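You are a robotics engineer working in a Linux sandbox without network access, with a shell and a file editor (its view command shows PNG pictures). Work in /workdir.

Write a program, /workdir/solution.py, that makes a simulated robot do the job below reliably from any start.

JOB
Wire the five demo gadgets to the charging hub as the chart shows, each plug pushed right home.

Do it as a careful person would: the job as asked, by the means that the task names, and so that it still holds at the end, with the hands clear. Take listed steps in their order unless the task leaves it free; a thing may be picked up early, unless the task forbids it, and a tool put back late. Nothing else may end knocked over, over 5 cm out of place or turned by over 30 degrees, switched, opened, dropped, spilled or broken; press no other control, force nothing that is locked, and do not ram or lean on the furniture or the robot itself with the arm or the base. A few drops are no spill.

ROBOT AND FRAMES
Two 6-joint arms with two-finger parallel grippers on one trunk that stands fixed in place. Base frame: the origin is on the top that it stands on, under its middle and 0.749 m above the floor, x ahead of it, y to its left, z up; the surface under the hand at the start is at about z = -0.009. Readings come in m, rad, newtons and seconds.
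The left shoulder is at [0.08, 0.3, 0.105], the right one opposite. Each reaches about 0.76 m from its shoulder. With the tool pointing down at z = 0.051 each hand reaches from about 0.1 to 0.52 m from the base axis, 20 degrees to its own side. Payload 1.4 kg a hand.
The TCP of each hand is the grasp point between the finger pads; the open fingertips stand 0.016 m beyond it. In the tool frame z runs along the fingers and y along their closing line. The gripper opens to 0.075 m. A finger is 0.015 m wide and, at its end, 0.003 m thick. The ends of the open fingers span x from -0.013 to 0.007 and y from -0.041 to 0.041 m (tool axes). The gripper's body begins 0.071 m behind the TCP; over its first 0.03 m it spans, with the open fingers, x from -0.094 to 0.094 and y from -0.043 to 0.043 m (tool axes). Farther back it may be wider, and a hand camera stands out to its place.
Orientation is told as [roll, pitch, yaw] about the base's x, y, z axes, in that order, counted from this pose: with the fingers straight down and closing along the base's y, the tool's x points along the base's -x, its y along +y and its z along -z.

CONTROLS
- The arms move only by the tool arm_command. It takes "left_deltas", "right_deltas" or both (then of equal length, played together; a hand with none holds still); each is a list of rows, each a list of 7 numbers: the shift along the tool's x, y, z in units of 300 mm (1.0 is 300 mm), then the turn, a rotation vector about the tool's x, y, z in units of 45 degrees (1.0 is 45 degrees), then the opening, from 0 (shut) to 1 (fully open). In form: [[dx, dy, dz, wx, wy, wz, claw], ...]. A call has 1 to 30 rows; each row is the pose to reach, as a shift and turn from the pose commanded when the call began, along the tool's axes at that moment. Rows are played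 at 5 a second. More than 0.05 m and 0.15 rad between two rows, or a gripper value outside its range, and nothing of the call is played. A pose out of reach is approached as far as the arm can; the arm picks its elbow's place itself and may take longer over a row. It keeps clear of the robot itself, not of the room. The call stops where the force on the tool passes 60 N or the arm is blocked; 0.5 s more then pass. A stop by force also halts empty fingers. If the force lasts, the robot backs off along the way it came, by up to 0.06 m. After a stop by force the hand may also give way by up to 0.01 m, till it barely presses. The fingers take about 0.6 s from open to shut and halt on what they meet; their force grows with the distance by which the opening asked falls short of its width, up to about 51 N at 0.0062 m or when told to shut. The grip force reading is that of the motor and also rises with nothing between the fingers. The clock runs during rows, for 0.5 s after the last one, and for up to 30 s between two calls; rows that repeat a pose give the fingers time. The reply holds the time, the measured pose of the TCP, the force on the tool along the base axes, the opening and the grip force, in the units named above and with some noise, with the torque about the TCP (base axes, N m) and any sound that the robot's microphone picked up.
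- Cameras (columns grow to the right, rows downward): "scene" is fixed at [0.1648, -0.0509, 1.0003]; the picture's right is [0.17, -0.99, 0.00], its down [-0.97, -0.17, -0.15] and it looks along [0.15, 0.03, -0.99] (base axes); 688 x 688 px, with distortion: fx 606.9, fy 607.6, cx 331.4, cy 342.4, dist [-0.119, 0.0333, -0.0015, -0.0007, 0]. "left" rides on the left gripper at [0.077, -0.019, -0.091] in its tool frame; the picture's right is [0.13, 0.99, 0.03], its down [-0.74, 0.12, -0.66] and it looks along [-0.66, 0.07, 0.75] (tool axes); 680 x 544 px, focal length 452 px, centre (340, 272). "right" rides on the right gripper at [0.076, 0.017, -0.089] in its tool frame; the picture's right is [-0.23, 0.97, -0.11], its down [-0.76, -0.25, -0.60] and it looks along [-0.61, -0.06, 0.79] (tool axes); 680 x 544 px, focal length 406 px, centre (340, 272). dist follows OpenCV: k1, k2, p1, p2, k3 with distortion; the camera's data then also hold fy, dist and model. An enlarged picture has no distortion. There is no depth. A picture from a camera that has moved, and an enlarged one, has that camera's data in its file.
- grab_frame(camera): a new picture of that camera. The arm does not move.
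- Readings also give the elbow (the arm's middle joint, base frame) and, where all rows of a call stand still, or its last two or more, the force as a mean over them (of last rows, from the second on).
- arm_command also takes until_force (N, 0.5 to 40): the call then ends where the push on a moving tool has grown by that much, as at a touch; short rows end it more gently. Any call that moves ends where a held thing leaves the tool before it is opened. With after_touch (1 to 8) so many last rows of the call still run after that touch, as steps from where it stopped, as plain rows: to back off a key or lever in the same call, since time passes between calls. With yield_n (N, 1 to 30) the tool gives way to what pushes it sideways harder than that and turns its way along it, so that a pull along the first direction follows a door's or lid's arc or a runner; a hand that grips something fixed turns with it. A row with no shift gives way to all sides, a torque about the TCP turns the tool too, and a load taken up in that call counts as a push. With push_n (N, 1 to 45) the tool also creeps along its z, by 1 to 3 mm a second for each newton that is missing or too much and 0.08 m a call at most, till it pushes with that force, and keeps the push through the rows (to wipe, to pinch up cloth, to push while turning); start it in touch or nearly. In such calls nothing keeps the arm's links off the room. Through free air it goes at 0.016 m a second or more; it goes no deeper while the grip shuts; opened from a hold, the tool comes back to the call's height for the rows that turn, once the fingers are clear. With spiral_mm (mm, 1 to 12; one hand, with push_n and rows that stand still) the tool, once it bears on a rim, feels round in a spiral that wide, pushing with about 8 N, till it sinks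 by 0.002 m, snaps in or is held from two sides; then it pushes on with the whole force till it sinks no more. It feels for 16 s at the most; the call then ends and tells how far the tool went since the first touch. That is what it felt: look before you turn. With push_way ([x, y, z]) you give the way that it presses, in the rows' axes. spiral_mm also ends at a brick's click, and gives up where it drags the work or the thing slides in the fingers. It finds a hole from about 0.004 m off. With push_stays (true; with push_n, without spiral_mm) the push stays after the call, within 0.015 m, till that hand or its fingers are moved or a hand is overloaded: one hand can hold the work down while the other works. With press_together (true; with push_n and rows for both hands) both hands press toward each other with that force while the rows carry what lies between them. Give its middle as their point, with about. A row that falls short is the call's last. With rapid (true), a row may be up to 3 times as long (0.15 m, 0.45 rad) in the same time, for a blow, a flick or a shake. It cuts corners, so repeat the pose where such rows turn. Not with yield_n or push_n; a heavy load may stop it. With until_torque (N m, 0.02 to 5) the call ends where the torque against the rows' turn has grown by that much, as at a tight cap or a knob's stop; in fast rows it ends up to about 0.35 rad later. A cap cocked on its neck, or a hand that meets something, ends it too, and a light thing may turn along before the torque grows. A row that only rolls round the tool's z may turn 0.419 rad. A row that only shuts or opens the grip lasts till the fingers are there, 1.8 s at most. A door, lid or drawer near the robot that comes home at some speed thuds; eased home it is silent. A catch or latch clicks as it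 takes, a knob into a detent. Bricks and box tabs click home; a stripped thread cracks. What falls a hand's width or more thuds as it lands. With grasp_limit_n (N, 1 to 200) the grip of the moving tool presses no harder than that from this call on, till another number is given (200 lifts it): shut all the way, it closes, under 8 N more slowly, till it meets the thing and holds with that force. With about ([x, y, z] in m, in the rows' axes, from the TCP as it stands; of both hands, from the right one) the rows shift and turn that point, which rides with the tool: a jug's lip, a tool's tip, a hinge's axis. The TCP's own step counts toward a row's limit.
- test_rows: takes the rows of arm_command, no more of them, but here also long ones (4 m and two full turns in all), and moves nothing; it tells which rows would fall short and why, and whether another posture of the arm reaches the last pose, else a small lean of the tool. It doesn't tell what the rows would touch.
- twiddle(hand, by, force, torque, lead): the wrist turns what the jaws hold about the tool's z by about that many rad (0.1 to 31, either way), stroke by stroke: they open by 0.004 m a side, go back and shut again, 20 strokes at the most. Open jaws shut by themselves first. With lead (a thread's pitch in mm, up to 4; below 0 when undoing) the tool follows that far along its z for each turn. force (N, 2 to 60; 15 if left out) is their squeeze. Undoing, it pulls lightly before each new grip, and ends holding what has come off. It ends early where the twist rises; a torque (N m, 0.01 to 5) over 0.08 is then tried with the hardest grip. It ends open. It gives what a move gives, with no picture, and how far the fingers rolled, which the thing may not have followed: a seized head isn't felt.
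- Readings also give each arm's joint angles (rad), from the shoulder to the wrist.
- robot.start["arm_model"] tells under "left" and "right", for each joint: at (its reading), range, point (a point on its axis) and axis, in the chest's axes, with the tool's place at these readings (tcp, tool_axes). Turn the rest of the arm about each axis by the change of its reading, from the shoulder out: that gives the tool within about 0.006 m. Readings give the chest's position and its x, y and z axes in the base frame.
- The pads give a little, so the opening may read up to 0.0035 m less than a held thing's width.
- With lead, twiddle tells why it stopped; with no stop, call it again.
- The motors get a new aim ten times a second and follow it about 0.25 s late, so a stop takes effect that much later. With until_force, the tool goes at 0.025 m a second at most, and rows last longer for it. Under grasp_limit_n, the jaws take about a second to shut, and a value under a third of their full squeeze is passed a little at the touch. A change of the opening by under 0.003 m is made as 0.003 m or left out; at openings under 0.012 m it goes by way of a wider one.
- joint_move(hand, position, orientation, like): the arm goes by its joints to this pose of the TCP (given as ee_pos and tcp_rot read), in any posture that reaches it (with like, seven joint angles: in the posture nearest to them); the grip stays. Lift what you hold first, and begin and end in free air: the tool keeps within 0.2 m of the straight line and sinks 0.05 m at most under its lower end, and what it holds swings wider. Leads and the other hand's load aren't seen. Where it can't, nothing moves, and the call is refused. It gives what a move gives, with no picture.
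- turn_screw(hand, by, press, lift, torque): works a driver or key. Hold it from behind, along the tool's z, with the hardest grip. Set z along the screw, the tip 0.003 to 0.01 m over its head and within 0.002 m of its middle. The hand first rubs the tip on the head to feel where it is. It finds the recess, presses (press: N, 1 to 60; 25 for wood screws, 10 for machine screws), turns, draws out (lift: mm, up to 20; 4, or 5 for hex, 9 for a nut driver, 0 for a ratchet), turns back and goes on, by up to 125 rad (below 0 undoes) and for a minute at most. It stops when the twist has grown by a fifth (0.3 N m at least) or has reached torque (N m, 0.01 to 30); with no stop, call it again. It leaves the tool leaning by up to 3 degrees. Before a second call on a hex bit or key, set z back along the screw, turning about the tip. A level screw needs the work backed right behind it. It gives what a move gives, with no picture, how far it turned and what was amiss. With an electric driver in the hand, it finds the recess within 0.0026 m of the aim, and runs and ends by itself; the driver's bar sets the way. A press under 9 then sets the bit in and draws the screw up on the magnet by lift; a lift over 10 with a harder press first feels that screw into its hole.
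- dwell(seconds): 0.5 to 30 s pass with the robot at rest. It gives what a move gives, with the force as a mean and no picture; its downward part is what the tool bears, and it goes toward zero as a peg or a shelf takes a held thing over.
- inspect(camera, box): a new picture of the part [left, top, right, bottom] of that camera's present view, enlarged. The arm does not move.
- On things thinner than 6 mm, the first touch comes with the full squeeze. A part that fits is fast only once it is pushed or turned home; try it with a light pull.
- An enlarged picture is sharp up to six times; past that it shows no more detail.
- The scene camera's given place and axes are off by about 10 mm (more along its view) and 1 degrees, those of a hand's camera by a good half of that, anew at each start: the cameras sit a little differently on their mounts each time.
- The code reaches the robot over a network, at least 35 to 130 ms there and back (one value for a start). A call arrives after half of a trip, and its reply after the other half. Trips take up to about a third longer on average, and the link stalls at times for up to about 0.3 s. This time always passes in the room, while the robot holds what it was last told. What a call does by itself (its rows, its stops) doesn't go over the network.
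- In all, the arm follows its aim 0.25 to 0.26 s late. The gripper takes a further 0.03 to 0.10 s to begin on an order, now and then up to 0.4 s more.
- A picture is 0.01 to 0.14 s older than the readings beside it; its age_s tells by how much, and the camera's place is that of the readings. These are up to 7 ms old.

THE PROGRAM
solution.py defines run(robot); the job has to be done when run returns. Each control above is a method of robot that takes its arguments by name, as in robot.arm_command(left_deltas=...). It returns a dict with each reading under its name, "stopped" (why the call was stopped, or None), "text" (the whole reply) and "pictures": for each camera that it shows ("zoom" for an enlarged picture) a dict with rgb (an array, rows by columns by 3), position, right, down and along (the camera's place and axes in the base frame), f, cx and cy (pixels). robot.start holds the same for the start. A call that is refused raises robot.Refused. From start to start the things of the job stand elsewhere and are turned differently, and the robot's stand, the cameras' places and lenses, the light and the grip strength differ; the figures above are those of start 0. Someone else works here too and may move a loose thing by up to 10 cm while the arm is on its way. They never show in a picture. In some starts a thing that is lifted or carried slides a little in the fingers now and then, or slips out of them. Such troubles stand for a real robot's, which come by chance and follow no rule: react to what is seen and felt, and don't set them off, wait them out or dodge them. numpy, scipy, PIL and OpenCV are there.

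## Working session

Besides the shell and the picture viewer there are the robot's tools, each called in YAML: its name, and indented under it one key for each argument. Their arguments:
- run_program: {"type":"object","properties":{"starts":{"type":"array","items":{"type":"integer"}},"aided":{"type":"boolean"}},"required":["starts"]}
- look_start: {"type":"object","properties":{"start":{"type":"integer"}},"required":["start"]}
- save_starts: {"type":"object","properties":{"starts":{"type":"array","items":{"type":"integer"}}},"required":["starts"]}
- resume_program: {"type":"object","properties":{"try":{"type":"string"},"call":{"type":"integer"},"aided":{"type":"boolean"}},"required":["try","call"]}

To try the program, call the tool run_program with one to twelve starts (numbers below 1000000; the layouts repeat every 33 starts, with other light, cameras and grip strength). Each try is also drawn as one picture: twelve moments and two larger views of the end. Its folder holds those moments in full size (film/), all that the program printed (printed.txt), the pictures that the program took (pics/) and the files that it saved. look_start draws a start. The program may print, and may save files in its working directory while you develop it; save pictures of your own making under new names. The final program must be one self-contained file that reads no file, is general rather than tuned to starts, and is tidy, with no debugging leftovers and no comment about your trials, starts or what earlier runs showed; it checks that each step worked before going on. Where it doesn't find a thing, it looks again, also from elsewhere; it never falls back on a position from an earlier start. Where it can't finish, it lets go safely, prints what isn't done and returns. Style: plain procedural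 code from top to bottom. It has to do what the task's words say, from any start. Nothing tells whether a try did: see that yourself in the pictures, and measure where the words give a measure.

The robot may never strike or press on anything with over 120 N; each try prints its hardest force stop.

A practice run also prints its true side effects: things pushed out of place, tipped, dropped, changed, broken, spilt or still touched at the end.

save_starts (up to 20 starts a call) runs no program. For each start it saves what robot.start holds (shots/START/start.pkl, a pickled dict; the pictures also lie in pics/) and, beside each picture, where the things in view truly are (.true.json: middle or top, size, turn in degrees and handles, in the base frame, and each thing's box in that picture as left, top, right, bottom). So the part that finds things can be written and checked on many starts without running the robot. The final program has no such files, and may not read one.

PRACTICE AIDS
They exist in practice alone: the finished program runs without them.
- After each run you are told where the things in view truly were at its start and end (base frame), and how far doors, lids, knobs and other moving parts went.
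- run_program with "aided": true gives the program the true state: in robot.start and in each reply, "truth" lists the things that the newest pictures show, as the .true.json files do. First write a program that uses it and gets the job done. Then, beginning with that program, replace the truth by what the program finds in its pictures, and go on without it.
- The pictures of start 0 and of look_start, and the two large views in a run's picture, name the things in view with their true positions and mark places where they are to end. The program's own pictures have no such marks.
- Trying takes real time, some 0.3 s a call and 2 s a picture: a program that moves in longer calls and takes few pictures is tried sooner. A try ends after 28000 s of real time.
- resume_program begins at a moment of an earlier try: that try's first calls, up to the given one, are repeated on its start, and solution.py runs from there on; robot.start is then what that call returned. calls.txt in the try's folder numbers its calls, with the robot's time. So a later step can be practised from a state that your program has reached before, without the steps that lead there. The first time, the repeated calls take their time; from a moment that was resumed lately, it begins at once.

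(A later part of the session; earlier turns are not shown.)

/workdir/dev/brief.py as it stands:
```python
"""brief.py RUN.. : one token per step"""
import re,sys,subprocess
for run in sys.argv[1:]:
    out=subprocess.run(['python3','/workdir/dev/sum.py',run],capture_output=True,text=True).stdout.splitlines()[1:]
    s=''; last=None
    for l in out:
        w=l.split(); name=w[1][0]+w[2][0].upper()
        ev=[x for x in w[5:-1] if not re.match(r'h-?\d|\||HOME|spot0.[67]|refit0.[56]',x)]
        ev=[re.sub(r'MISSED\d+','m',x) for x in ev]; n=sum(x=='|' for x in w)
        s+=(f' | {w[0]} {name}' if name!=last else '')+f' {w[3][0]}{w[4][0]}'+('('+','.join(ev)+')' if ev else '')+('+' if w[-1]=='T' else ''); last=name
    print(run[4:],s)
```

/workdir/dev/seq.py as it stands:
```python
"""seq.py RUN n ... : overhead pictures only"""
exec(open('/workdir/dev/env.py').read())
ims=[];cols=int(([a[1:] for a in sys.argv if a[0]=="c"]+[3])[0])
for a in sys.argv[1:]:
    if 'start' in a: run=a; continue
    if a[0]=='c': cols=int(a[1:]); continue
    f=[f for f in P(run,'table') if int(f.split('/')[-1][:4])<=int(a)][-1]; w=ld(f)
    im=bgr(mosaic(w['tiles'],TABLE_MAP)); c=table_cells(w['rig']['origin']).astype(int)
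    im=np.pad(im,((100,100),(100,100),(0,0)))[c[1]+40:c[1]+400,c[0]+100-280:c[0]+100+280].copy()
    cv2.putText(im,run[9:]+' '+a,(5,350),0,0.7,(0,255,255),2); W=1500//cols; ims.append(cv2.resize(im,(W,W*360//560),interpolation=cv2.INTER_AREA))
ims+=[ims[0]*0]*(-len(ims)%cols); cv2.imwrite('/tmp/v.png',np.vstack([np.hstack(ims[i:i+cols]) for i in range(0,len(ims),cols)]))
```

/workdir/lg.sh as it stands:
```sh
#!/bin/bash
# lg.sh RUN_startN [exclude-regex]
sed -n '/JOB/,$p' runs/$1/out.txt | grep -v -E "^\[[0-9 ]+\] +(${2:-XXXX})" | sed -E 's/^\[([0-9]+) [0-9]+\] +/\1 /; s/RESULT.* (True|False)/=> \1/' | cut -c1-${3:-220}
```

run_program:
  starts: [34,36,37,39,40,41,42,43,45,46,48,49]
  aided: false

```text
start 34: the program ran to its end; ended at 865 s after 695 calls; force stops 0; side effects: none; picture: runs/046_start34/film.png
truly, at the start (base frame, m): yellow lead middle [0.32, 0.073, -0.006]; yellow large plug middle [0.384, 0.231, -0.004], turned -22.0 degrees; yellow round plug middle [0.254, -0.088, -0.002], turned 158.0 degrees; red lead middle [0.199, -0.077, -0.005]; red large plug middle [0.175, 0.074, -0.004], turned 38.0 degrees; red small plug middle [0.247, -0.21, -0.004], turned -124.0 degrees; green lead middle [0.343, -0.04, -0.005]; green large plug middle [0.364, 0.12, -0.004], turned -4.0 degrees; green round plug middle [0.347, -0.203, -0.002], turned 156.0 degrees; blue lead middle [0.227, -0.002, -0.006]; blue large plug middle [0.199, 0.166, -0.004], turned 9.0 degrees; blue small plug middle [0.254, -0.171, -0.004], turned -171.0 degrees; purple lead middle [0.209, -0.003, -0.004]; purple large plug middle [0.274, 0.147, -0.004], turned -47.0 degrees; purple small plug middle [0.138, -0.145, -0.003], turned 122.0 degrees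; camera module middle [0.32, -0.395, 0.006], turned -100.0 degrees
truly, at the end (base frame, m): yellow lead middle [0.322, 0.108, 0.024]; yellow large plug middle [0.378, 0.11, 0.01], turned -101.0 degrees; yellow round plug middle [0.438, 0.122, 0.059], turned -99.0 degrees; red lead middle [0.341, 0.175, 0.024]; red large plug middle [0.371, 0.07, 0.011], turned -100.0 degrees; red small plug middle [0.457, 0.224, 0.058], turned -99.0 degrees; green lead middle [0.303, -0.033, 0.011]; green large plug middle [0.364, 0.029, 0.01], turned -99.0 degrees; green round plug middle [0.403, -0.084, 0.059], turned -99.0 degrees; blue lead middle [0.324, -0.028, 0.017]; blue large plug middle [0.357, -0.011, 0.01], turned -99.0 degrees; blue small plug middle [0.422, 0.019, 0.058], turned -99.0 degrees; purple lead middle [0.321, -0.095, 0.023]; purple large plug middle [0.35, -0.051, 0.011], turned -100.0 degrees; purple small plug middle [0.386, -0.186, 0.058], turned -98.0 degrees; chassis middle [0.166, -0.496, 0.003], turned -96.0 degrees

start 36: the program ran to its end; ended at 693 s after 602 calls; force stops 0; side effects: none; picture: runs/046_start36/film.png
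truly, at the start (base frame, m): yellow lead middle [0.303, 0.147, -0.003]; yellow large plug middle [0.361, 0.306, -0.003], turned -9.0 degrees; yellow round plug middle [0.267, -0.011, -0.001], turned -167.0 degrees; red lead middle [0.129, -0.073, -0.005]; red large plug middle [0.133, 0.095, -0.003], turned -4.0 degrees; red small plug middle [0.111, -0.239, -0.003], turned 161.0 degrees; green lead middle [0.288, -0.074, -0.005]; green large plug middle [0.302, 0.097, -0.003], turned -5.0 degrees; green round plug middle [0.28, -0.246, -0.002], turned 178.0 degrees; blue lead middle [0.315, 0.065, -0.005]; blue large plug middle [0.273, 0.212, -0.002], turned 57.0 degrees; blue small plug middle [0.29, -0.101, -0.003], turned 174.0 degrees; purple lead middle [0.161, 0.011, -0.005]; purple large plug middle [0.156, 0.183, -0.003], turned 2.0 degrees; purple small plug middle [0.166, -0.159, -0.003], turned -179.0 degrees; camera module middle [0.306, -0.405, 0.008], turned -95.0 degrees
truly, at the end (base frame, m): yellow lead middle [0.289, 0.084, 0.017]; yellow large plug middle [0.322, 0.109, 0.013], turned -95.0 degrees; yellow round plug middle [0.387, 0.119, 0.058], turned -94.0 degrees; red lead middle [0.277, 0.159, 0.04]; red large plug middle [0.318, 0.066, 0.013], turned -96.0 degrees; red small plug middle [0.395, 0.223, 0.059], turned -95.0 degrees; green lead middle [0.261, -0.01, 0.028]; green large plug middle [0.314, 0.022, 0.012], turned -98.0 degrees; green round plug middle [0.368, -0.088, 0.059], turned 61.0 degrees; blue lead middle [0.269, 0.025, 0.022]; blue large plug middle [0.31, -0.022, 0.013], turned -96.0 degrees; blue small plug middle [0.376, 0.016, 0.059], turned -95.0 degrees; purple lead middle [0.247, -0.137, 0.02]; purple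 large plug middle [0.306, -0.066, 0.013], turned -95.0 degrees; purple small plug middle [0.356, -0.192, 0.058], turned -95.0 degrees; chassis middle [0.158, -0.524, 0.004], turned -108.0 degrees

start 37: the program ran to its end; ended at 722 s after 597 calls; force stops 0; side effects: none; picture: runs/046_start37/film.png
truly, at the start (base frame, m): yellow lead middle [0.371, 0.097, -0.003]; yellow large plug middle [0.392, 0.266, -0.001], turned -7.0 degrees; yellow round plug middle [0.349, -0.075, 0.001], turned 172.0 degrees; red lead middle [0.241, -0.108, -0.003]; red large plug middle [0.264, 0.033, -0.001], turned 48.0 degrees; red small plug middle [0.127, -0.23, -0.001], turned 127.0 degrees; green lead middle [0.313, -0.003, 0.001]; green large plug middle [0.335, 0.14, 0.0], turned 28.0 degrees; green round plug middle [0.297, -0.159, 0.001], turned -149.0 degrees; blue lead middle [0.284, -0.078, -0.002]; blue large plug middle [0.369, 0.069, 0.001], turned -39.0 degrees; blue small plug middle [0.201, -0.227, -0.001], turned 150.0 degrees; purple lead middle [0.158, 0.103, -0.003]; purple large plug middle [0.275, 0.203, -0.001], turned -65.0 degrees; purple small plug middle [0.176, -0.024, -0.001], turned -133.0 degrees; camera module middle [0.318, -0.426, 0.01], turned -101.0 degrees
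truly, at the end (base frame, m): yellow lead middle [0.342, 0.067, 0.016]; yellow large plug middle [0.388, 0.077, 0.013], turned -102.0 degrees; yellow round plug middle [0.449, 0.087, 0.062], turned -101.0 degrees; red lead middle [0.353, 0.147, 0.028]; red large plug middle [0.379, 0.037, 0.014], turned -102.0 degrees; red small plug middle [0.47, 0.189, 0.061], turned -101.0 degrees; green lead middle [0.321, -0.045, 0.017]; green large plug middle [0.372, -0.004, 0.013], turned -101.0 degrees; green round plug middle [0.409, -0.117, 0.062], turned -100.0 degrees; blue lead middle [0.317, -0.036, 0.02]; blue large plug middle [0.364, -0.043, 0.013], turned -103.0 degrees; blue small plug middle [0.43, -0.015, 0.061], turned -101.0 degrees; purple lead middle [0.289, -0.15, 0.027]; purple large plug middle [0.356, -0.083, 0.013], turned -101.0 degrees; purple small plug middle [0.389, -0.219, 0.061], turned -101.0 degrees; chassis middle [0.162, -0.518, 0.006], turned -93.0 degrees

start 39: the program ran to its end; ended at 1126 s after 905 calls; force stops 0; side effects: none; picture: runs/046_start39/film.png
truly, at the start (base frame, m): yellow lead middle [0.251, 0.138, -0.002]; yellow large plug middle [0.335, 0.274, 0.0], turned -54.0 degrees; yellow round plug middle [0.265, -0.02, 0.001], turned -153.0 degrees; red lead middle [0.178, 0.053, 0.001]; red large plug middle [0.23, 0.202, 0.0], turned 6.0 degrees; red small plug middle [0.086, -0.083, 0.0], turned 170.0 degrees; green lead middle [0.349, -0.069, -0.001]; green large plug middle [0.298, 0.081, 0.0], turned 41.0 degrees; green round plug middle [0.328, -0.235, 0.001], turned 167.0 degrees; blue lead middle [0.354, 0.048, -0.002]; blue large plug middle [0.418, 0.205, 0.0], turned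 -14.0 degrees; blue small plug middle [0.313, -0.115, 0.0], turned 173.0 degrees; purple lead middle [0.196, -0.018, -0.001]; purple large plug middle [0.258, 0.131, 0.0], turned -45.0 degrees; purple small plug middle [0.216, -0.179, 0.0], turned -163.0 degrees; camera module middle [0.325, -0.418, 0.01], turned -100.0 degrees
truly, at the end (base frame, m): yellow lead middle [0.333, 0.085, 0.032]; yellow large plug middle [0.386, 0.088, 0.014], turned -101.0 degrees; yellow round plug middle [0.45, 0.097, 0.061], turned -99.0 degrees; red lead middle [0.36, 0.16, 0.023]; red large plug middle [0.378, 0.047, 0.015], turned -102.0 degrees; red small plug middle [0.466, 0.2, 0.063], turned -98.0 degrees; green lead middle [0.309, -0.058, 0.02]; green large plug middle [0.371, 0.006, 0.015], turned -100.0 degrees; green round plug middle [0.413, -0.107, 0.061], turned -100.0 degrees; blue lead middle [0.323, 0.012, 0.025]; blue large plug middle [0.364, -0.034, 0.015], turned -101.0 degrees; blue small plug middle [0.429, -0.004, 0.061], turned -100.0 degrees; purple lead middle [0.291, -0.146, 0.026]; purple large plug middle [0.356, -0.075, 0.015], turned -100.0 degrees; purple small plug middle [0.392, -0.21, 0.061], turned -99.0 degrees; chassis middle [0.181, -0.507, 0.006], turned -82.0 degrees

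start 40: the program ran to its end; ended at 1237 s after 1014 calls; force stops 0; side effects: none; picture: runs/046_start40/film.png
truly, at the start (base frame, m): yellow lead middle [0.388, 0.108, -0.002]; yellow large plug middle [0.385, 0.247, -0.002], turned 63.0 degrees; yellow round plug middle [0.383, -0.055, 0.0], turned -164.0 degrees; red lead middle [0.164, -0.023, -0.004]; red large plug middle [0.131, 0.141, -0.002], turned 20.0 degrees; red small plug middle [0.232, -0.174, -0.002], turned -148.0 degrees; green lead middle [0.4, -0.062, -0.003]; green large plug middle [0.352, 0.102, -0.002], turned 16.0 degrees; green round plug middle [0.449, -0.229, 0.0], turned -164.0 degrees; blue lead middle [0.315, 0.023, -0.004]; blue large plug middle [0.27, 0.166, -0.002], turned 50.0 degrees; blue small plug middle [0.289, -0.139, -0.002], turned 175.0 degrees; purple lead middle [0.328, 0.005, -0.003]; purple large plug middle [0.226, 0.099, -0.002], turned 91.0 degrees; purple small plug middle [0.336, -0.155, -0.002], turned 165.0 degrees; camera module middle [0.483, -0.424, 0.009], turned -82.0 degrees
truly, at the end (base frame, m): yellow lead middle [0.319, 0.077, 0.034]; yellow large plug middle [0.379, 0.076, 0.013], turned -82.0 degrees; yellow round plug middle [0.434, 0.104, 0.061], turned -81.0 degrees; red lead middle [0.325, 0.129, 0.027]; red large plug middle [0.385, 0.035, 0.014], turned -83.0 degrees; red small plug middle [0.42, 0.207, 0.061], turned -81.0 degrees; green lead middle [0.365, -0.046, 0.035]; green large plug middle [0.391, -0.007, 0.013], turned -83.0 degrees; green round plug middle [0.464, -0.103, 0.061], turned -80.0 degrees; blue lead middle [0.295, -0.07, 0.004]; blue large plug middle [0.397, -0.049, 0.014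], turned -82.0 degrees; blue small plug middle [0.236, -0.173, 0.001], turned 15.0 degrees; purple lead middle [0.365, -0.176, 0.019]; purple large plug middle [0.403, -0.091, 0.013], turned -82.0 degrees; purple small plug middle [0.481, -0.205, 0.059], turned -81.0 degrees; front cover middle [0.364, -0.456, 0.004], turned -84.0 degrees

start 41: the program ran to its end; ended at 815 s after 621 calls; force stops 0; side effects: none; picture: runs/046_start41/film.png
truly, at the start (base frame, m): yellow lead middle [0.245, 0.031, -0.002]; yellow large plug middle [0.26, 0.194, -0.004], turned -11.0 degrees; yellow round plug middle [0.304, -0.109, -0.002], turned -134.0 degrees; red lead middle [0.132, -0.064, -0.006]; red large plug middle [0.079, 0.095, -0.004], turned 6.0 degrees; red small plug middle [0.232, -0.199, -0.004], turned -137.0 degrees; green lead middle [0.366, -0.117, -0.006]; green large plug middle [0.337, 0.046, -0.004], turned 25.0 degrees; green round plug middle [0.433, -0.27, -0.003], turned -146.0 degrees; blue lead middle [0.27, -0.12, -0.006]; blue large plug middle [0.215, 0.039, -0.003], turned 22.0 degrees; blue small plug middle [0.323, -0.281, -0.004], turned -152.0 degrees; purple lead middle [0.165, 0.018, -0.006]; purple large plug middle [0.212, 0.163, -0.004], turned -18.0 degrees; purple small plug middle [0.232, -0.089, -0.004], turned -103.0 degrees; front cover middle [0.41, -0.451, 0.002], turned -67.0 degrees
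truly, at the end (base frame, m): yellow lead middle [0.329, 0.041, 0.021]; yellow large plug middle [0.348, 0.081, 0.011], turned -75.0 degrees; yellow round plug middle [0.404, 0.116, 0.057], turned -76.0 degrees; red lead middle [0.286, 0.126, 0.029]; red large plug middle [0.358, 0.041, 0.011], turned -77.0 degrees; red small plug middle [0.376, 0.216, 0.058], turned -76.0 degrees; green lead middle [0.333, -0.066, 0.014]; green large plug middle [0.367, 0.001, 0.011], turned -78.0 degrees; green round plug middle [0.454, -0.086, 0.057], turned -76.0 degrees; blue lead middle [0.35, -0.067, 0.014]; blue large plug middle [0.377, -0.04, 0.011], turned -78.0 degrees; blue small plug middle [0.425, 0.014, 0.058], turned -76.0 degrees; purple lead middle [0.355, -0.171, 0.023]; purple large plug middle [0.388, -0.081, 0.011], turned -76.0 degrees; purple small plug middle [0.475, -0.187, 0.058], turned -76.0 degrees; chassis middle [0.402, -0.555, 0.003], turned -52.0 degrees

start 42: the program ran to its end; ended at 871 s after 727 calls; force stops 0; side effects: none; picture: runs/046_start42/film.png
truly, at the start (base frame, m): yellow lead middle [0.342, 0.103, 0.001]; yellow large plug middle [0.406, 0.262, 0.003], turned -22.0 degrees; yellow round plug middle [0.277, -0.056, 0.004], turned 158.0 degrees; red lead middle [0.156, -0.027, 0.001]; red large plug middle [0.199, 0.126, 0.003], turned 23.0 degrees; red small plug middle [0.135, -0.186, 0.003], turned -165.0 degrees; green lead middle [0.365, -0.013, 0.001]; green large plug middle [0.353, 0.158, 0.003], turned 4.0 degrees; green round plug middle [0.376, -0.184, 0.004], turned -176.0 degrees; blue lead middle [0.288, 0.066, 0.001]; blue large plug middle [0.288, 0.223, 0.003], turned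 24.0 degrees; blue small plug middle [0.227, -0.09, 0.003], turned 159.0 degrees; purple lead middle [0.316, 0.178, 0.002]; purple large plug middle [0.266, 0.338, 0.003], turned -1.0 degrees; purple small plug middle [0.343, 0.012, 0.003], turned 176.0 degrees; camera module middle [0.349, -0.361, 0.013], turned -96.0 degrees
truly, at the end (base frame, m): yellow lead middle [0.344, 0.119, 0.028]; yellow large plug middle [0.373, 0.151, 0.018], turned -96.0 degrees; yellow round plug middle [0.439, 0.161, 0.064], turned -96.0 degrees; red lead middle [0.338, 0.218, 0.031]; red large plug middle [0.369, 0.108, 0.018], turned -97.0 degrees; red small plug middle [0.447, 0.265, 0.065], turned -96.0 degrees; green lead middle [0.304, 0.021, 0.045]; green large plug middle [0.364, 0.066, 0.018], turned -98.0 degrees; green round plug middle [0.416, -0.045, 0.064], turned -97.0 degrees; blue lead middle [0.308, 0.06, 0.037]; blue large plug middle [0.359, 0.022, 0.018], turned -97.0 degrees; blue small plug middle [0.425, 0.059, 0.064], turned -96.0 degrees; purple lead middle [0.298, -0.1, 0.021]; purple large plug middle [0.355, -0.021, 0.018], turned -96.0 degrees; purple small plug middle [0.402, -0.149, 0.064], turned -95.0 degrees; chassis middle [0.22, -0.472, 0.009], turned -96.0 degrees

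start 43: the program ran to its end; ended at 885 s after 768 calls; force stops 0; side effects: none; picture: runs/046_start43/film.png
truly, at the start (base frame, m): yellow lead middle [0.343, 0.072, -0.001]; yellow large plug middle [0.354, 0.242, 0.0], turned -4.0 degrees; yellow round plug middle [0.332, -0.098, 0.001], turned 176.0 degrees; red lead middle [0.26, -0.105, 0.001]; red large plug middle [0.156, -0.009, 0.001], turned 94.0 degrees; red small plug middle [0.327, -0.25, 0.001], turned -129.0 degrees; green lead middle [0.346, 0.055, 0.001]; green large plug middle [0.28, 0.209, 0.0], turned 27.0 degrees; green round plug middle [0.363, -0.11, 0.002], turned 169.0 degrees; blue lead middle [0.404, -0.107, -0.001]; blue large plug middle [0.381, 0.051, 0.0], turned -14.0 degrees; blue small plug middle [0.436, -0.27, 0.001], turned 175.0 degrees; purple lead middle [0.227, -0.025, 0.0]; purple large plug middle [0.182, 0.109, 0.003], turned -19.0 degrees; purple small plug middle [0.323, -0.162, 0.001], turned -141.0 degrees; front cover middle [0.4, -0.439, 0.006], turned -107.0 degrees
truly, at the end (base frame, m): yellow lead middle [0.336, 0.079, 0.019]; yellow large plug middle [0.378, 0.1, 0.015], turned -81.0 degrees; yellow round plug middle [0.436, 0.132, 0.061], turned -81.0 degrees; red lead middle [0.334, 0.131, 0.038]; red large plug middle [0.384, 0.06, 0.015], turned -81.0 degrees; red small plug middle [0.416, 0.234, 0.063], turned 100.0 degrees; green lead middle [0.353, -0.06, 0.021]; green large plug middle [0.39, 0.02, 0.015], turned 99.0 degrees; green round plug middle [0.468, -0.074, 0.061], turned 101.0 degrees; blue lead middle [0.381, -0.046, 0.022]; blue large plug middle [0.397, -0.021, 0.015], turned -81.0 degrees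; blue small plug middle [0.448, 0.029, 0.062], turned -80.0 degrees; purple lead middle [0.367, -0.142, 0.029]; purple large plug middle [0.403, -0.061, 0.015], turned -81.0 degrees; purple small plug middle [0.481, -0.177, 0.062], turned -81.0 degrees; front cover middle [0.4, -0.439, 0.006], turned -107.0 degrees

start 45: the program ran to its end; ended at 1339 s after 1090 calls; force stops 0; side effects: none; picture: runs/046_start45/film.png
truly, at the start (base frame, m): yellow lead middle [0.287, 0.136, 0.0]; yellow large plug middle [0.276, 0.306, 0.001], turned -2.0 degrees; yellow round plug middle [0.333, -0.026, 0.006], turned -156.0 degrees; red lead middle [0.34, -0.108, 0.001]; red large plug middle [0.342, 0.063, 0.001], turned 0.0 degrees; red small plug middle [0.345, -0.279, 0.002], turned -177.0 degrees; green lead middle [0.314, 0.042, 0.0]; green large plug middle [0.287, 0.21, 0.001], turned -1.0 degrees; green round plug middle [0.367, -0.12, 0.003], turned -163.0 degrees; blue lead middle [0.257, -0.041, 0.0]; blue large plug middle [0.245, 0.128, 0.001], turned 10.0 degrees; blue small plug middle [0.273, -0.207, 0.002], turned -162.0 degrees; purple lead middle [0.132, 0.116, 0.0]; purple large plug middle [0.177, 0.276, 0.001], turned -10.0 degrees; purple small plug middle [0.14, -0.046, 0.002], turned -169.0 degrees; camera module middle [0.426, -0.385, 0.012], turned -84.0 degrees
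truly, at the end (base frame, m): yellow lead middle [0.311, 0.085, 0.023]; yellow large plug middle [0.34, 0.118, 0.016], turned -83.0 degrees; yellow round plug middle [0.401, 0.144, 0.062], turned -83.0 degrees; red lead middle [0.289, 0.167, 0.042]; red large plug middle [0.343, 0.076, 0.016], turned -85.0 degrees; red small plug middle [0.387, 0.247, 0.063], turned -83.0 degrees; green lead middle [0.318, -0.04, 0.022]; green large plug middle [0.349, 0.034, 0.016], turned -85.0 degrees; green round plug middle [0.424, -0.063, 0.063], turned -83.0 degrees; blue lead middle [0.312, -0.021, 0.023]; blue large plug middle [0.354, -0.008, 0.016], turned -84.0 degrees; blue small plug middle [0.41, 0.04, 0.063], turned -83.0 degrees; purple lead middle [0.316, -0.135, 0.026]; purple large plug middle [0.359, -0.05, 0.017], turned -84.0 degrees; purple small plug middle [0.432, -0.167, 0.063], turned -81.0 degrees; chassis middle [0.317, -0.502, 0.008], turned -78.0 degrees

start 46: the program ran to its end; ended at 946 s after 791 calls; force stops 0; side effects: none; picture: runs/046_start46/film.png
truly, at the start (base frame, m): yellow lead middle [0.289, 0.177, 0.002]; yellow large plug middle [0.288, 0.333, 0.002], turned 28.0 degrees; yellow round plug middle [0.298, 0.032, 0.004], turned -121.0 degrees; red lead middle [0.158, -0.029, 0.0]; red large plug middle [0.165, 0.14, 0.002], turned 5.0 degrees; red small plug middle [0.172, -0.193, 0.002], turned -157.0 degrees; green lead middle [0.334, 0.085, 0.001]; green large plug middle [0.296, 0.252, 0.002], turned 13.0 degrees; green round plug middle [0.373, -0.084, 0.004], turned -167.0 degrees; blue lead middle [0.386, -0.088, 0.0]; blue large plug middle [0.349, 0.078, 0.002], turned 12.0 degrees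; blue small plug middle [0.428, -0.254, 0.002], turned -164.0 degrees; purple lead middle [0.247, 0.028, 0.0]; purple large plug middle [0.217, 0.183, 0.002], turned -29.0 degrees; purple small plug middle [0.327, -0.12, 0.002], turned -148.0 degrees; front cover middle [0.375, -0.411, 0.008], turned -107.0 degrees
truly, at the end (base frame, m): yellow lead middle [0.319, 0.088, 0.022]; yellow large plug middle [0.355, 0.116, 0.017], turned -74.0 degrees; yellow round plug middle [0.407, 0.151, 0.065], turned -76.0 degrees; red lead middle [0.298, 0.168, 0.032]; red large plug middle [0.366, 0.077, 0.017], turned -77.0 degrees; red small plug middle [0.384, 0.252, 0.064], turned -75.0 degrees; green lead middle [0.348, 0.001, 0.028]; green large plug middle [0.376, 0.035, 0.018], turned -72.0 degrees; green round plug middle [0.456, -0.052, 0.065], turned 105.0 degrees; blue lead middle [0.375, -0.034, 0.024]; blue large plug middle [0.386, -0.004, 0.017], turned -76.0 degrees; blue small plug middle [0.433, 0.051, 0.064], turned -77.0 degrees; purple lead middle [0.369, -0.141, 0.024]; purple large plug middle [0.395, -0.044, 0.017], turned -76.0 degrees; purple small plug middle [0.483, -0.151, 0.064], turned -76.0 degrees; front cover middle [0.375, -0.411, 0.008], turned -107.0 degrees

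start 48: the program ran to its end; ended at 1265 s after 1128 calls; force stops 0; side effects: none; picture: runs/046_start48/film.png
truly, at the start (base frame, m): yellow lead middle [0.314, -0.006, -0.001]; yellow large plug middle [0.294, 0.155, 0.001], turned 11.0 degrees; yellow round plug middle [0.28, -0.17, 0.002], turned 165.0 degrees; red lead middle [0.144, 0.01, -0.001]; red large plug middle [0.225, 0.115, 0.001], turned -94.0 degrees; red small plug middle [0.163, -0.152, 0.001], turned -165.0 degrees; green lead middle [0.319, -0.09, 0.001]; green large plug middle [0.384, 0.065, 0.001], turned -20.0 degrees; green round plug middle [0.313, -0.252, 0.002], turned -163.0 degrees; blue lead middle [0.229, -0.119, -0.001]; blue large plug middle [0.284, 0.034, 0.001], turned -15.0 degrees; blue small plug middle [0.266, -0.256, 0.001], turned -140.0 degrees; purple lead middle [0.36, -0.118, -0.001]; purple large plug middle [0.405, 0.042, 0.001], turned -7.0 degrees; purple small plug middle [0.36, -0.264, 0.001], turned -142.0 degrees; camera module middle [0.346, -0.48, 0.011], turned -100.0 degrees
truly, at the end (base frame, m): yellow lead middle [0.366, -0.001, 0.029]; yellow large plug middle [0.402, 0.028, 0.016], turned -98.0 degrees; yellow round plug middle [0.468, 0.035, 0.062], turned -99.0 degrees; red lead middle [0.371, 0.097, 0.026]; red large plug middle [0.395, -0.014, 0.016], turned -100.0 degrees; red small plug middle [0.482, 0.138, 0.062], turned -98.0 degrees; green lead middle [0.334, -0.137, 0.017]; green large plug middle [0.387, -0.056, 0.016], turned -99.0 degrees; green round plug middle [0.433, -0.17, 0.061], turned -99.0 degrees; blue lead middle [0.337, -0.106, 0.027]; blue large plug middle [0.38, -0.098, 0.016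], turned -101.0 degrees; blue small plug middle [0.448, -0.067, 0.062], turned -99.0 degrees; purple lead middle [0.319, -0.221, 0.024]; purple large plug middle [0.373, -0.141, 0.016], turned -100.0 degrees; purple small plug middle [0.412, -0.271, 0.062], turned 79.0 degrees; front cover middle [0.219, -0.482, 0.006], turned -128.0 degrees

start 49: the program ran to its end; ended at 855 s after 716 calls; force stops 0; side effects: none; picture: runs/046_start49/film.png
truly, at the start (base frame, m): yellow lead middle [0.367, 0.111, -0.005]; yellow large plug middle [0.347, 0.269, -0.003], turned -9.0 degrees; yellow round plug middle [0.374, -0.058, -0.002], turned 180.0 degrees; red lead middle [0.193, -0.068, -0.006]; red large plug middle [0.215, 0.089, -0.004], turned -24.0 degrees; red small plug middle [0.26, -0.216, -0.004], turned -147.0 degrees; green lead middle [0.304, -0.135, -0.006]; green large plug middle [0.333, 0.029, -0.004], turned -8.0 degrees; green round plug middle [0.348, -0.276, -0.002], turned -112.0 degrees; blue lead middle [0.381, -0.018, -0.005]; blue large plug middle [0.357, 0.15, -0.004], turned 11.0 degrees; blue small plug middle [0.392, -0.189, -0.004], turned -178.0 degrees; purple lead middle [0.266, 0.119, -0.006]; purple large plug middle [0.247, 0.285, -0.004], turned -13.0 degrees; purple small plug middle [0.275, -0.041, -0.004], turned 149.0 degrees; camera module middle [0.469, -0.441, 0.007], turned -83.0 degrees
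truly, at the end (base frame, m): yellow lead middle [0.358, 0.034, 0.018]; yellow large plug middle [0.376, 0.058, 0.011], turned -82.0 degrees; yellow round plug middle [0.433, 0.087, 0.058], turned -49.0 degrees; red lead middle [0.318, 0.105, 0.036]; red large plug middle [0.38, 0.018, 0.011], turned -84.0 degrees; red small plug middle [0.418, 0.19, 0.058], turned -83.0 degrees; green lead middle [0.344, -0.076, 0.013]; green large plug middle [0.386, -0.023, 0.011], turned -85.0 degrees; green round plug middle [0.459, -0.119, 0.058], turned -82.0 degrees; blue lead middle [0.359, -0.04, 0.02]; blue large plug middle [0.391, -0.064, 0.011], turned -85.0 degrees; blue small plug middle [0.444, -0.017, 0.058], turned 99.0 degrees; purple lead middle [0.355, -0.19, 0.02]; purple large plug middle [0.396, -0.105, 0.011], turned -84.0 degrees; purple small plug middle [0.471, -0.222, 0.058], turned -83.0 degrees; chassis middle [0.35, -0.581, 0.003], turned -88.0 degrees
```

```bash
cd /workdir; python3 dev/brief.py $(ls runs | grep ^046_); grep -l 'Not plugged\|Traceback' runs/046_*/out.txt; grep -c 'pop' runs/046_*/out.txt | grep -v ':0'
```

```text
start34  | 87 gL sl | 121 gR sl | 158 yL sl pl+ | 225 yR pl(noclose)+ | 270 gL tr pr+ | 336 gR pl(noclose)+ | 374 bL pr+ | 415 bS pl+ | 455 rL pr+ | 495 rS pl(noclose)+ | 540 pS sl pr+ | 617 pL tl tr pr+
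start36  | 82 gL pr+ | 134 bS sr | 169 yL sl | 204 yR sl | 236 bL pr+ | 271 bS pl+ | 309 yL pl+ | 343 yR pl+ | 381 pS sl pr+ | 443 pL pr+ | 478 gR pl+ | 522 rL pr(nosock,nosock)+ | 568 rS pl+
start37  | 83 bL pr+ | 121 yR sl | 153 gR sr | 184 yL pl+ | 222 yR pl+ | 263 gL pr(poor,nosock)+ | 317 bS pl+ | 359 gR pl+ | 405 pS sl pr+ | 475 pL pr+ | 511 rL pr(nosock)+ | 560 rS pl+
start39  | 81 bL sl | 115 gR sr | 150 bS sl | 183 bL pr+ | 224 gL pr+ | 267 bS tr pl(gap0.0,gap0.0,refit0.0) pl(gap0.0,gap0.0,gap0.0) | 373 gR sr pl(noclose)+ | 448 yR tl | 474 bS tr pl(m)+ | 562 pS sl sr pr+ | 660 yL pl+ | 711 yR tl pl(noclose,STOPPED)+ | 777 pL pr+ | 818 rL pr(noclose)+ | 863 rS pl(noclose)+
start40  | 93 yL dr | 127 gL sr | 162 yL pr+ | 208 gR sr | 240 gL pr+ | 285 yR pl+ | 326 gR pr+ | 369 bL sl pr+ | 447 bS pl(m) pl NN pl | 564 rL pr+ | 604 rS pl+ | 645 bS NN pr sr pl NN | 773 pS sr pr(m,m,m)+ | 870 pL pr+ | 910 bS pl sr pl NN pl
start41  | 87 gL sl | 120 gR sr | 151 gL pr+ | 192 yL pr+ | 237 yR pl+ | 278 bL pr+ | 314 bS pr+ | 352 gR sr pr+ | 420 pS pr+ | 457 pL pr(nosock)+ | 506 rL sr pr+ | 581 rS pl+
start42  | 85 gL sl(STOPPED) | 121 gR sr | 153 gL pr+ | 198 pS sl | 233 yL dr pl+ | 297 yR pl(STOPPED)+ | 342 bL sl pl+ | 410 bS pl+ | 459 pS sl pr+ | 527 pL tr pr+ | 587 gR pl+ | 630 rL pr(nosock)+ | 674 rS pl(m)+
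start43  | 84 bL tr | 114 bS sr | 144 yL sl pl+ | 213 yR pl+ | 250 bL pr(nosock)+ | 296 bS sr pl+ | 369 gL pr+ | 413 gR pr+ | 464 rL sr pl+ | 533 rS pl NN(gap67.2)+ | 602 pS sr pr+ | 671 pL pr(poor,poor,nosock,poor,poor,nosock,poor,nosock) pr(nosock)+
start45  | 85 yR sl | 123 gR sr | 156 yL sl pl+ | 224 yR pl(noclose)+ | 263 rL pr(nosock)+ | 314 gL tr pr+ | 383 rS pl(spot0.53/0) NN pl(gap0.0) pl(poor,nosock,noclose,STOPPED,STOPPED,STUCK35,poor) | 534 bL pr+ | 573 bS pl(gap0.0,refit0.0) pl(gap0.0)+ | 651 gR pl(noclose)+ | 698 rS sr pl(refit0.4,poor,noclose,STOPPED,STOPPED,STOPPED,STUCK35,TIGHT,poor,poor,TIGHT,poor,poor) pl NN pl sl(gap65.8) | 906 pS sl pr(STOPPED)+ | 982 pL pr+ | 1029 rS NN(gap90.9)+
start46  | 86 bL sr | 126 gR sl | 163 bS sr | 195 bL pr+ | 237 bS pr+ | 277 yL sl pl+ | 371 yR sr pl(poor)+ | 441 gL pl+ | 490 gR sl pr(noclose)+ | 570 pS pr+ | 608 pL pr(nosock,nosock,m,nosock,nosock,m,m,m,nosock,nosock)+ | 697 rL pr+ | 739 rS pl(m)+
start48  | 84 gL pr+ | 129 pL dr sr | 194 bL pr+ | 238 gR pr+ | 283 bS tr pl+ | 352 pS sr pr sr pr | 447 rL pl+ | 490 rS pl+ | 532 pS NN sr sl(STOPPED) | 615 yL pr+ | 670 yR sr pl+ | 744 pS tr sr(gap83.3) sr(gap85.2) sl(gap0.0,gap0.0,gap78.2) sr(gap86.5) sr(gap77.6) NN(gap78.5)+ | 1030 pL tr sr pr+
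start49  | 83 gL pr+ | 126 yR sr | 162 bS sr | 192 bL pr+ | 239 bS sr pl+ | 315 yL pr+ | 365 yR pl+ | 413 gR pr(noclose)+ | 457 pS tl sl pr+ | 563 pL pr(nosock)+ | 608 rL pr(nosock,noclose,m)+ | 666 rS pl(m)+
runs/046_start40/out.txt
```

```bash
cd /workdir && ./lg.sh 046_start40 'lower|ORDER|lean' 170 | awk '($1>=447 && $1<564) || ($1>=645 && $1<773) || $1>=910' | sed 's/truth None //'; python3 dev/seq.py 046_start40 447 520 545 645 910 1010 c3
```

```text
447 JOB blue small turn 0 ([310 -161] -88 13.4 1.68) ('plug in' 'left' 0 [0 -43 0] None)
450 spot [5 1 3] [-1 -2 -1] 0.78 0
453 refit [-3.3 2.4 4.6] [0.1 1.1 0.4] 0.58
465 held [-8.2 -0.1 -5.1] [-0.1 -43.8 -0.2] 0.43 gap 11.8 1.004
469 held [-9.7 -0.3 -4.8] [0.1 -43.5 0.6] 0.52 gap 11.8 1.003
470 socket [-8.3 0.4 4] 1.0
473 sight [0.4 2.6 4.5] [-0.1 1.5 1.6] [-0.1 -0.5 0.7]
474 close [-0 0 -0.6] 0.87
478 poke [0 -0.5 -2.3] [-0.2 -1.2 1.2] [-0.2 -0.8 2.8] [0.4 -0.5 -0.6]
480 push missed (2 3.6 2.8 0.9) (2 0.4 -0.4 -0.5) 
486 held [-8.9 -0.3 -5.1] [-0.3 -48.8 0.1] 0.57 gap 11.8 1.002
487 socket [-8.5 0.4 3.5] 1.0
498 => False
505 JOB blue small turn 1 ([269 -185] -51 13 1.68) ('plug in' 'left' 0 [0 -43 0] None)
508 spot [3 1 7] [43 -0 0] 0.89 0
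510 => False
519 JOB blue small turn 2 ([269 -185] -51 13 1.68) ('hand over' 'right' 0.71 [0 0 0] None)
522 spot [-4 -1 -1] [43 0 -0] 0.91 0
525 refit [1.6 2.1 0.1] [-0.6 -0.2 -0.5] 0.79
544 => False
551 JOB blue small turn 3 ([299 -200] -50 12.7 1.68) ('plug in' 'left' 0 [0 -43 0] None)
554 spot [3 1 7] [45 -0 -0] 0.89 0
556 => False
645 JOB blue small turn 4 ([300 -200] -50 12.6 1.68) ('hand over' 'right' 0.78 [0 0 0] None)
648 spot [-6 -1 -1] [45 0 -0] 0.9 0
651 refit [2.1 2.4 0.6] [0.1 -0.1 -0.7] 0.8
670 => False
678 JOB blue small turn 5 ([304 -215] -53 13.1 1.66) ('plug in' 'right' 0 [0 -43 0] None)
681 spot [-2 0 3] [43 -1 0] 0.85 0
683 => False
694 JOB blue small turn 6 ([304 -215] -52 13.1 1.66) ('shift' 'right' 1.1 [0 0 0] ([281 -226] -82.0))
697 spot [-6 -2 -1] [43 0 -0] 0.91 0
700 refit [2.5 2.4 -0.3] [-0.2 -0.2 -0.5] 0.91
719 => False
726 JOB blue small turn 7 ([284 -206] -61 13.2 1.68) ('plug in' 'left' 0.8 [0 -43 0] None)
729 spot [2 1 7] [43 -0 1] 0.89 0
731 => False
740 JOB blue small turn 8 ([284 -206] -61 13.2 1.68) ('hand over' 'right' 1.5 [0 0 0] None)
743 spot [-5 -2 -1] [43 0 -0] 0.9 0
746 refit [0.6 2.9 0.4] [-0.1 0.1 -0.2] 0.91
765 => False
910 JOB blue small turn 9 ([266 -182] -67 13.4 1.69) ('plug in' 'left' 0.8 [0 -43 0] None)
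913 spot [3 1 8] [42 -0 0] 0.88 0
915 => False
926 JOB blue small turn 10 ([266 -182] -66 13.4 1.69) ('shift' 'right' 1.06 [0 0 0] ([241 -158] -39.0))
929 spot [-4 -2 -1] [43 0 -0] 0.91 0
932 refit [0.5 2.6 0.4] [-0.1 -0.1 -0.3] 0.72
951 => False
958 JOB blue small turn 11 ([242 -166] -62 13.2 1.68) ('plug in' 'left' 0 [0 -43 0] None)
961 spot [3 1 7] [42 -0 0] 0.87 0
963 => False
972 JOB blue small turn 12 ([242 -166] -62 13.2 1.68) ('hand over' 'right' 0.7 [0 0 0] None)
975 spot [-3 -2 0] [42 0 0] 0.91 0
978 refit [0.2 2.6 0.3] [-0.5 -0 -0.3] 0.82
996 => False
1003 JOB blue small turn 13 ([229 -181] -75 13.7 1.69) ('plug in' 'left' 0.8 [0 -43 0] None)
1006 spot [3 0 8] [39 -1 0] 0.88 0
1008 => False
1014 Not plugged in: the gadget end of lead 4.
```

View /tmp/v.png

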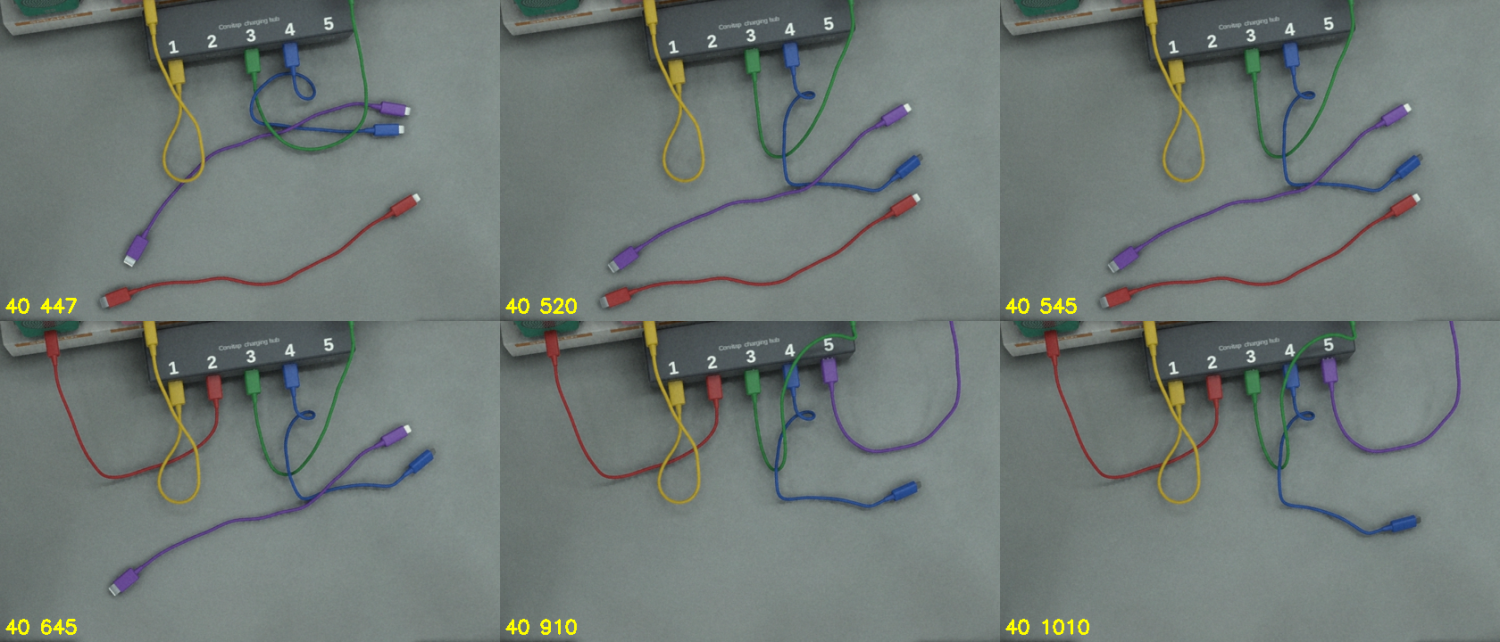

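```bash
cd /workdir && ./lg.sh 046_start48 'ORDER|lean' 130 | awk '($1>=352 && $1<447) || ($1>=532 && $1<615) || ($1>=744 && $1<1030)' | sed 's/truth None //' | grep -v -E 'lower|=>|poke|sight|close'; python3 dev/seq.py 046_start48 352 390 532 744 810 960 c3
```

```text
352 JOB purple small turn 0 ([243 -277] -118 12.8 1.69) ('shift' 'right' 1.64 [0 0 180] ([266 -272] 132.0))
355 spot [-6 -2 -2] [16 -13 0] 0.85 0.76
358 refit [-1.5 1.5 1.1] [5.2 0.3 -3.7] 0.63
383 JOB purple small turn 1 ([272 -277] -51 12.5 1.66) ('plug in' 'right' 0 [0 -43 0] None)
386 spot [2 -3 2] [39 -1 -0] 0.87 0.69
398 JOB purple small turn 2 ([272 -277] -51 12.5 1.66) ('shift' 'right' 2.28 [0 -20 0] ([228 -196] 112.0))
401 spot [-0 -3 0] [39 0 -0] 0.89 0.82
404 refit [-0 0.7 -0.1] [0.7 -0.1 -0.3] 0.89
435 JOB purple small turn 3 ([226 -194] 112 13.3 1.6) ('plug in' 'right' 0.68 [0 -43 0] None)
438 spot [3 4 4] [39 -6 3] 0.71 0.67
532 JOB purple small turn 4 ([226 -194] 113 13.3 1.6) ('hand over' 'left' 0.3 [62 -0 169] None)
535 spot [-6 3 5] [35 3 -0] 0.62 0.52
546 JOB purple small turn 5 ([226 -194] 113 13.2 1.6) ('shift' 'right' 1.31 [0 0 0] ([187 -110] 112.0))
549 spot [5 2 -1] [36 1 -0] 0.87 0.82
552 refit [-0.3 3.9 1.1] [0.2 -0 -0.8] 0.82
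581 JOB purple small turn 6 ([195 -129] 79 13.6 1.6) ('shift' 'left' 1.46 [59 -0 170] ([192 -41] -88.0))
584 spot [-8 3 5] [27 3 -0] 0.63 0.58
587 refit [2.9 -1.6 1.1] [2.9 0 0] 0.74
607 STOPPED ["(row 1: the arm can't take that pose from this posture; short by 0 m"] [194 -46 16]
610 PARK OFF [-4.4 9.9 -15.6]
744 JOB purple small turn 7 ([296 -29] 60 0 0.0) ('tug' 'right' 5.03 [31 -0 177] ([236 -318] 92.0))
747 cord at -16.5 0.74
756 cord gap 1.8
773 JOB purple small turn 8 ([251 -249] 56 8.1 1.53) ('shift' 'right' 1.35 [0 0 0] ([246 -220] 92.0))
776 spot [1 3 3] [83 7 -9] 0.9 0.83
779 refit [-0.2 1.1 -0.8] [-0.8 -0.1 -1.3] 0.9
785 gap odd 7.7 83.3
807 JOB purple small turn 9 ([245 -224] 66 8.4 1.48) ('shift' 'right' 1.14 [0 -20 0] ([246 -225] 92.0))
810 spot [3 3 2] [85 -2 3] 0.79 0.88
813 refit [1.7 -1 0.6] [-1.4 0 2.9] 0.78
819 gap odd 7.3 85.2
843 JOB purple small turn 10 ([246 -228] 69 8.5 1.51) ('shift' 'left' 1.79 [59 -0 170] ([265 -205] -68.0))
846 spot [-7 1 8] [90 3 -1] 0.89 0.87
849 refit [2.2 2.1 2.1] [0.2 -0 -0.3] 0.79
857 gap 0.0
862 refit [0.5 1.5 2.7] [1.6 -2.8 -1.2] 0.81
866 gap 0.0
871 refit [0.8 1.5 2.5] [1.5 -2.7 -1.1] 0.81
881 gap odd 7.3 78.2
901 JOB purple small turn 11 ([269 -223] 73 8.5 1.51) ('shift' 'right' 1.93 [0 -20 0] ([274 -228] 112.0))
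904 spot [2 3 4] [86 5 -5] 0.78 0.83
907 refit [2.2 -2 0.5] [-2 -0.4 2.9] 0.75
913 gap odd 7.7 86.5
935 JOB purple small turn 12 ([275 -228] 88 8.9 1.54) ('shift' 'right' 1.98 [0 -20 0] ([278 -204] 112.0))
938 spot [6 3 1] [78 2 -2] 0.91 0.86
941 refit [-3.4 3 0.8] [-0.8 -0.4 -2.8] 0.9
947 gap odd 7.3 77.6
968 JOB purple small turn 13 ([279 -210] 80 8.6 1.52) ('hand over' 'left' 1.5 [62 -0 169] None)
971 spot [-8 3 6] [78 4 -3] 0.87 0.84
974 refit [4.6 2.7 2.3] [-0.6 0.7 1.1] 0.67
983 gap odd 7.3 78.5
988 spot [4 -2 3] [0 0 -2] 0.73 0.66
991 refit [0.8 -1.7 0.3] [-1.1 0.2 -0.2] 0.82
999 held [-11.3 0.3 -6.9] [-0.6 -42.3 0.2] 0.42 gap 12.3 0.996
999 handed True
1009 held [-10.8 0.1 -7] [-0.9 -42 0.4] 0.42 gap 11.9 0.995
1010 socket [-10.9 2.5 -0.5] 1.0
1018 heard: snap
1019 push home (2 4.3 0.2 2.5) (2 2 0.1 0.8) (19 5.7 0.4 3.3) (2 2.5 0.3 0.3) (24 9.2 0.7 3.3) (2 6.5 0.6 0.3) 
```

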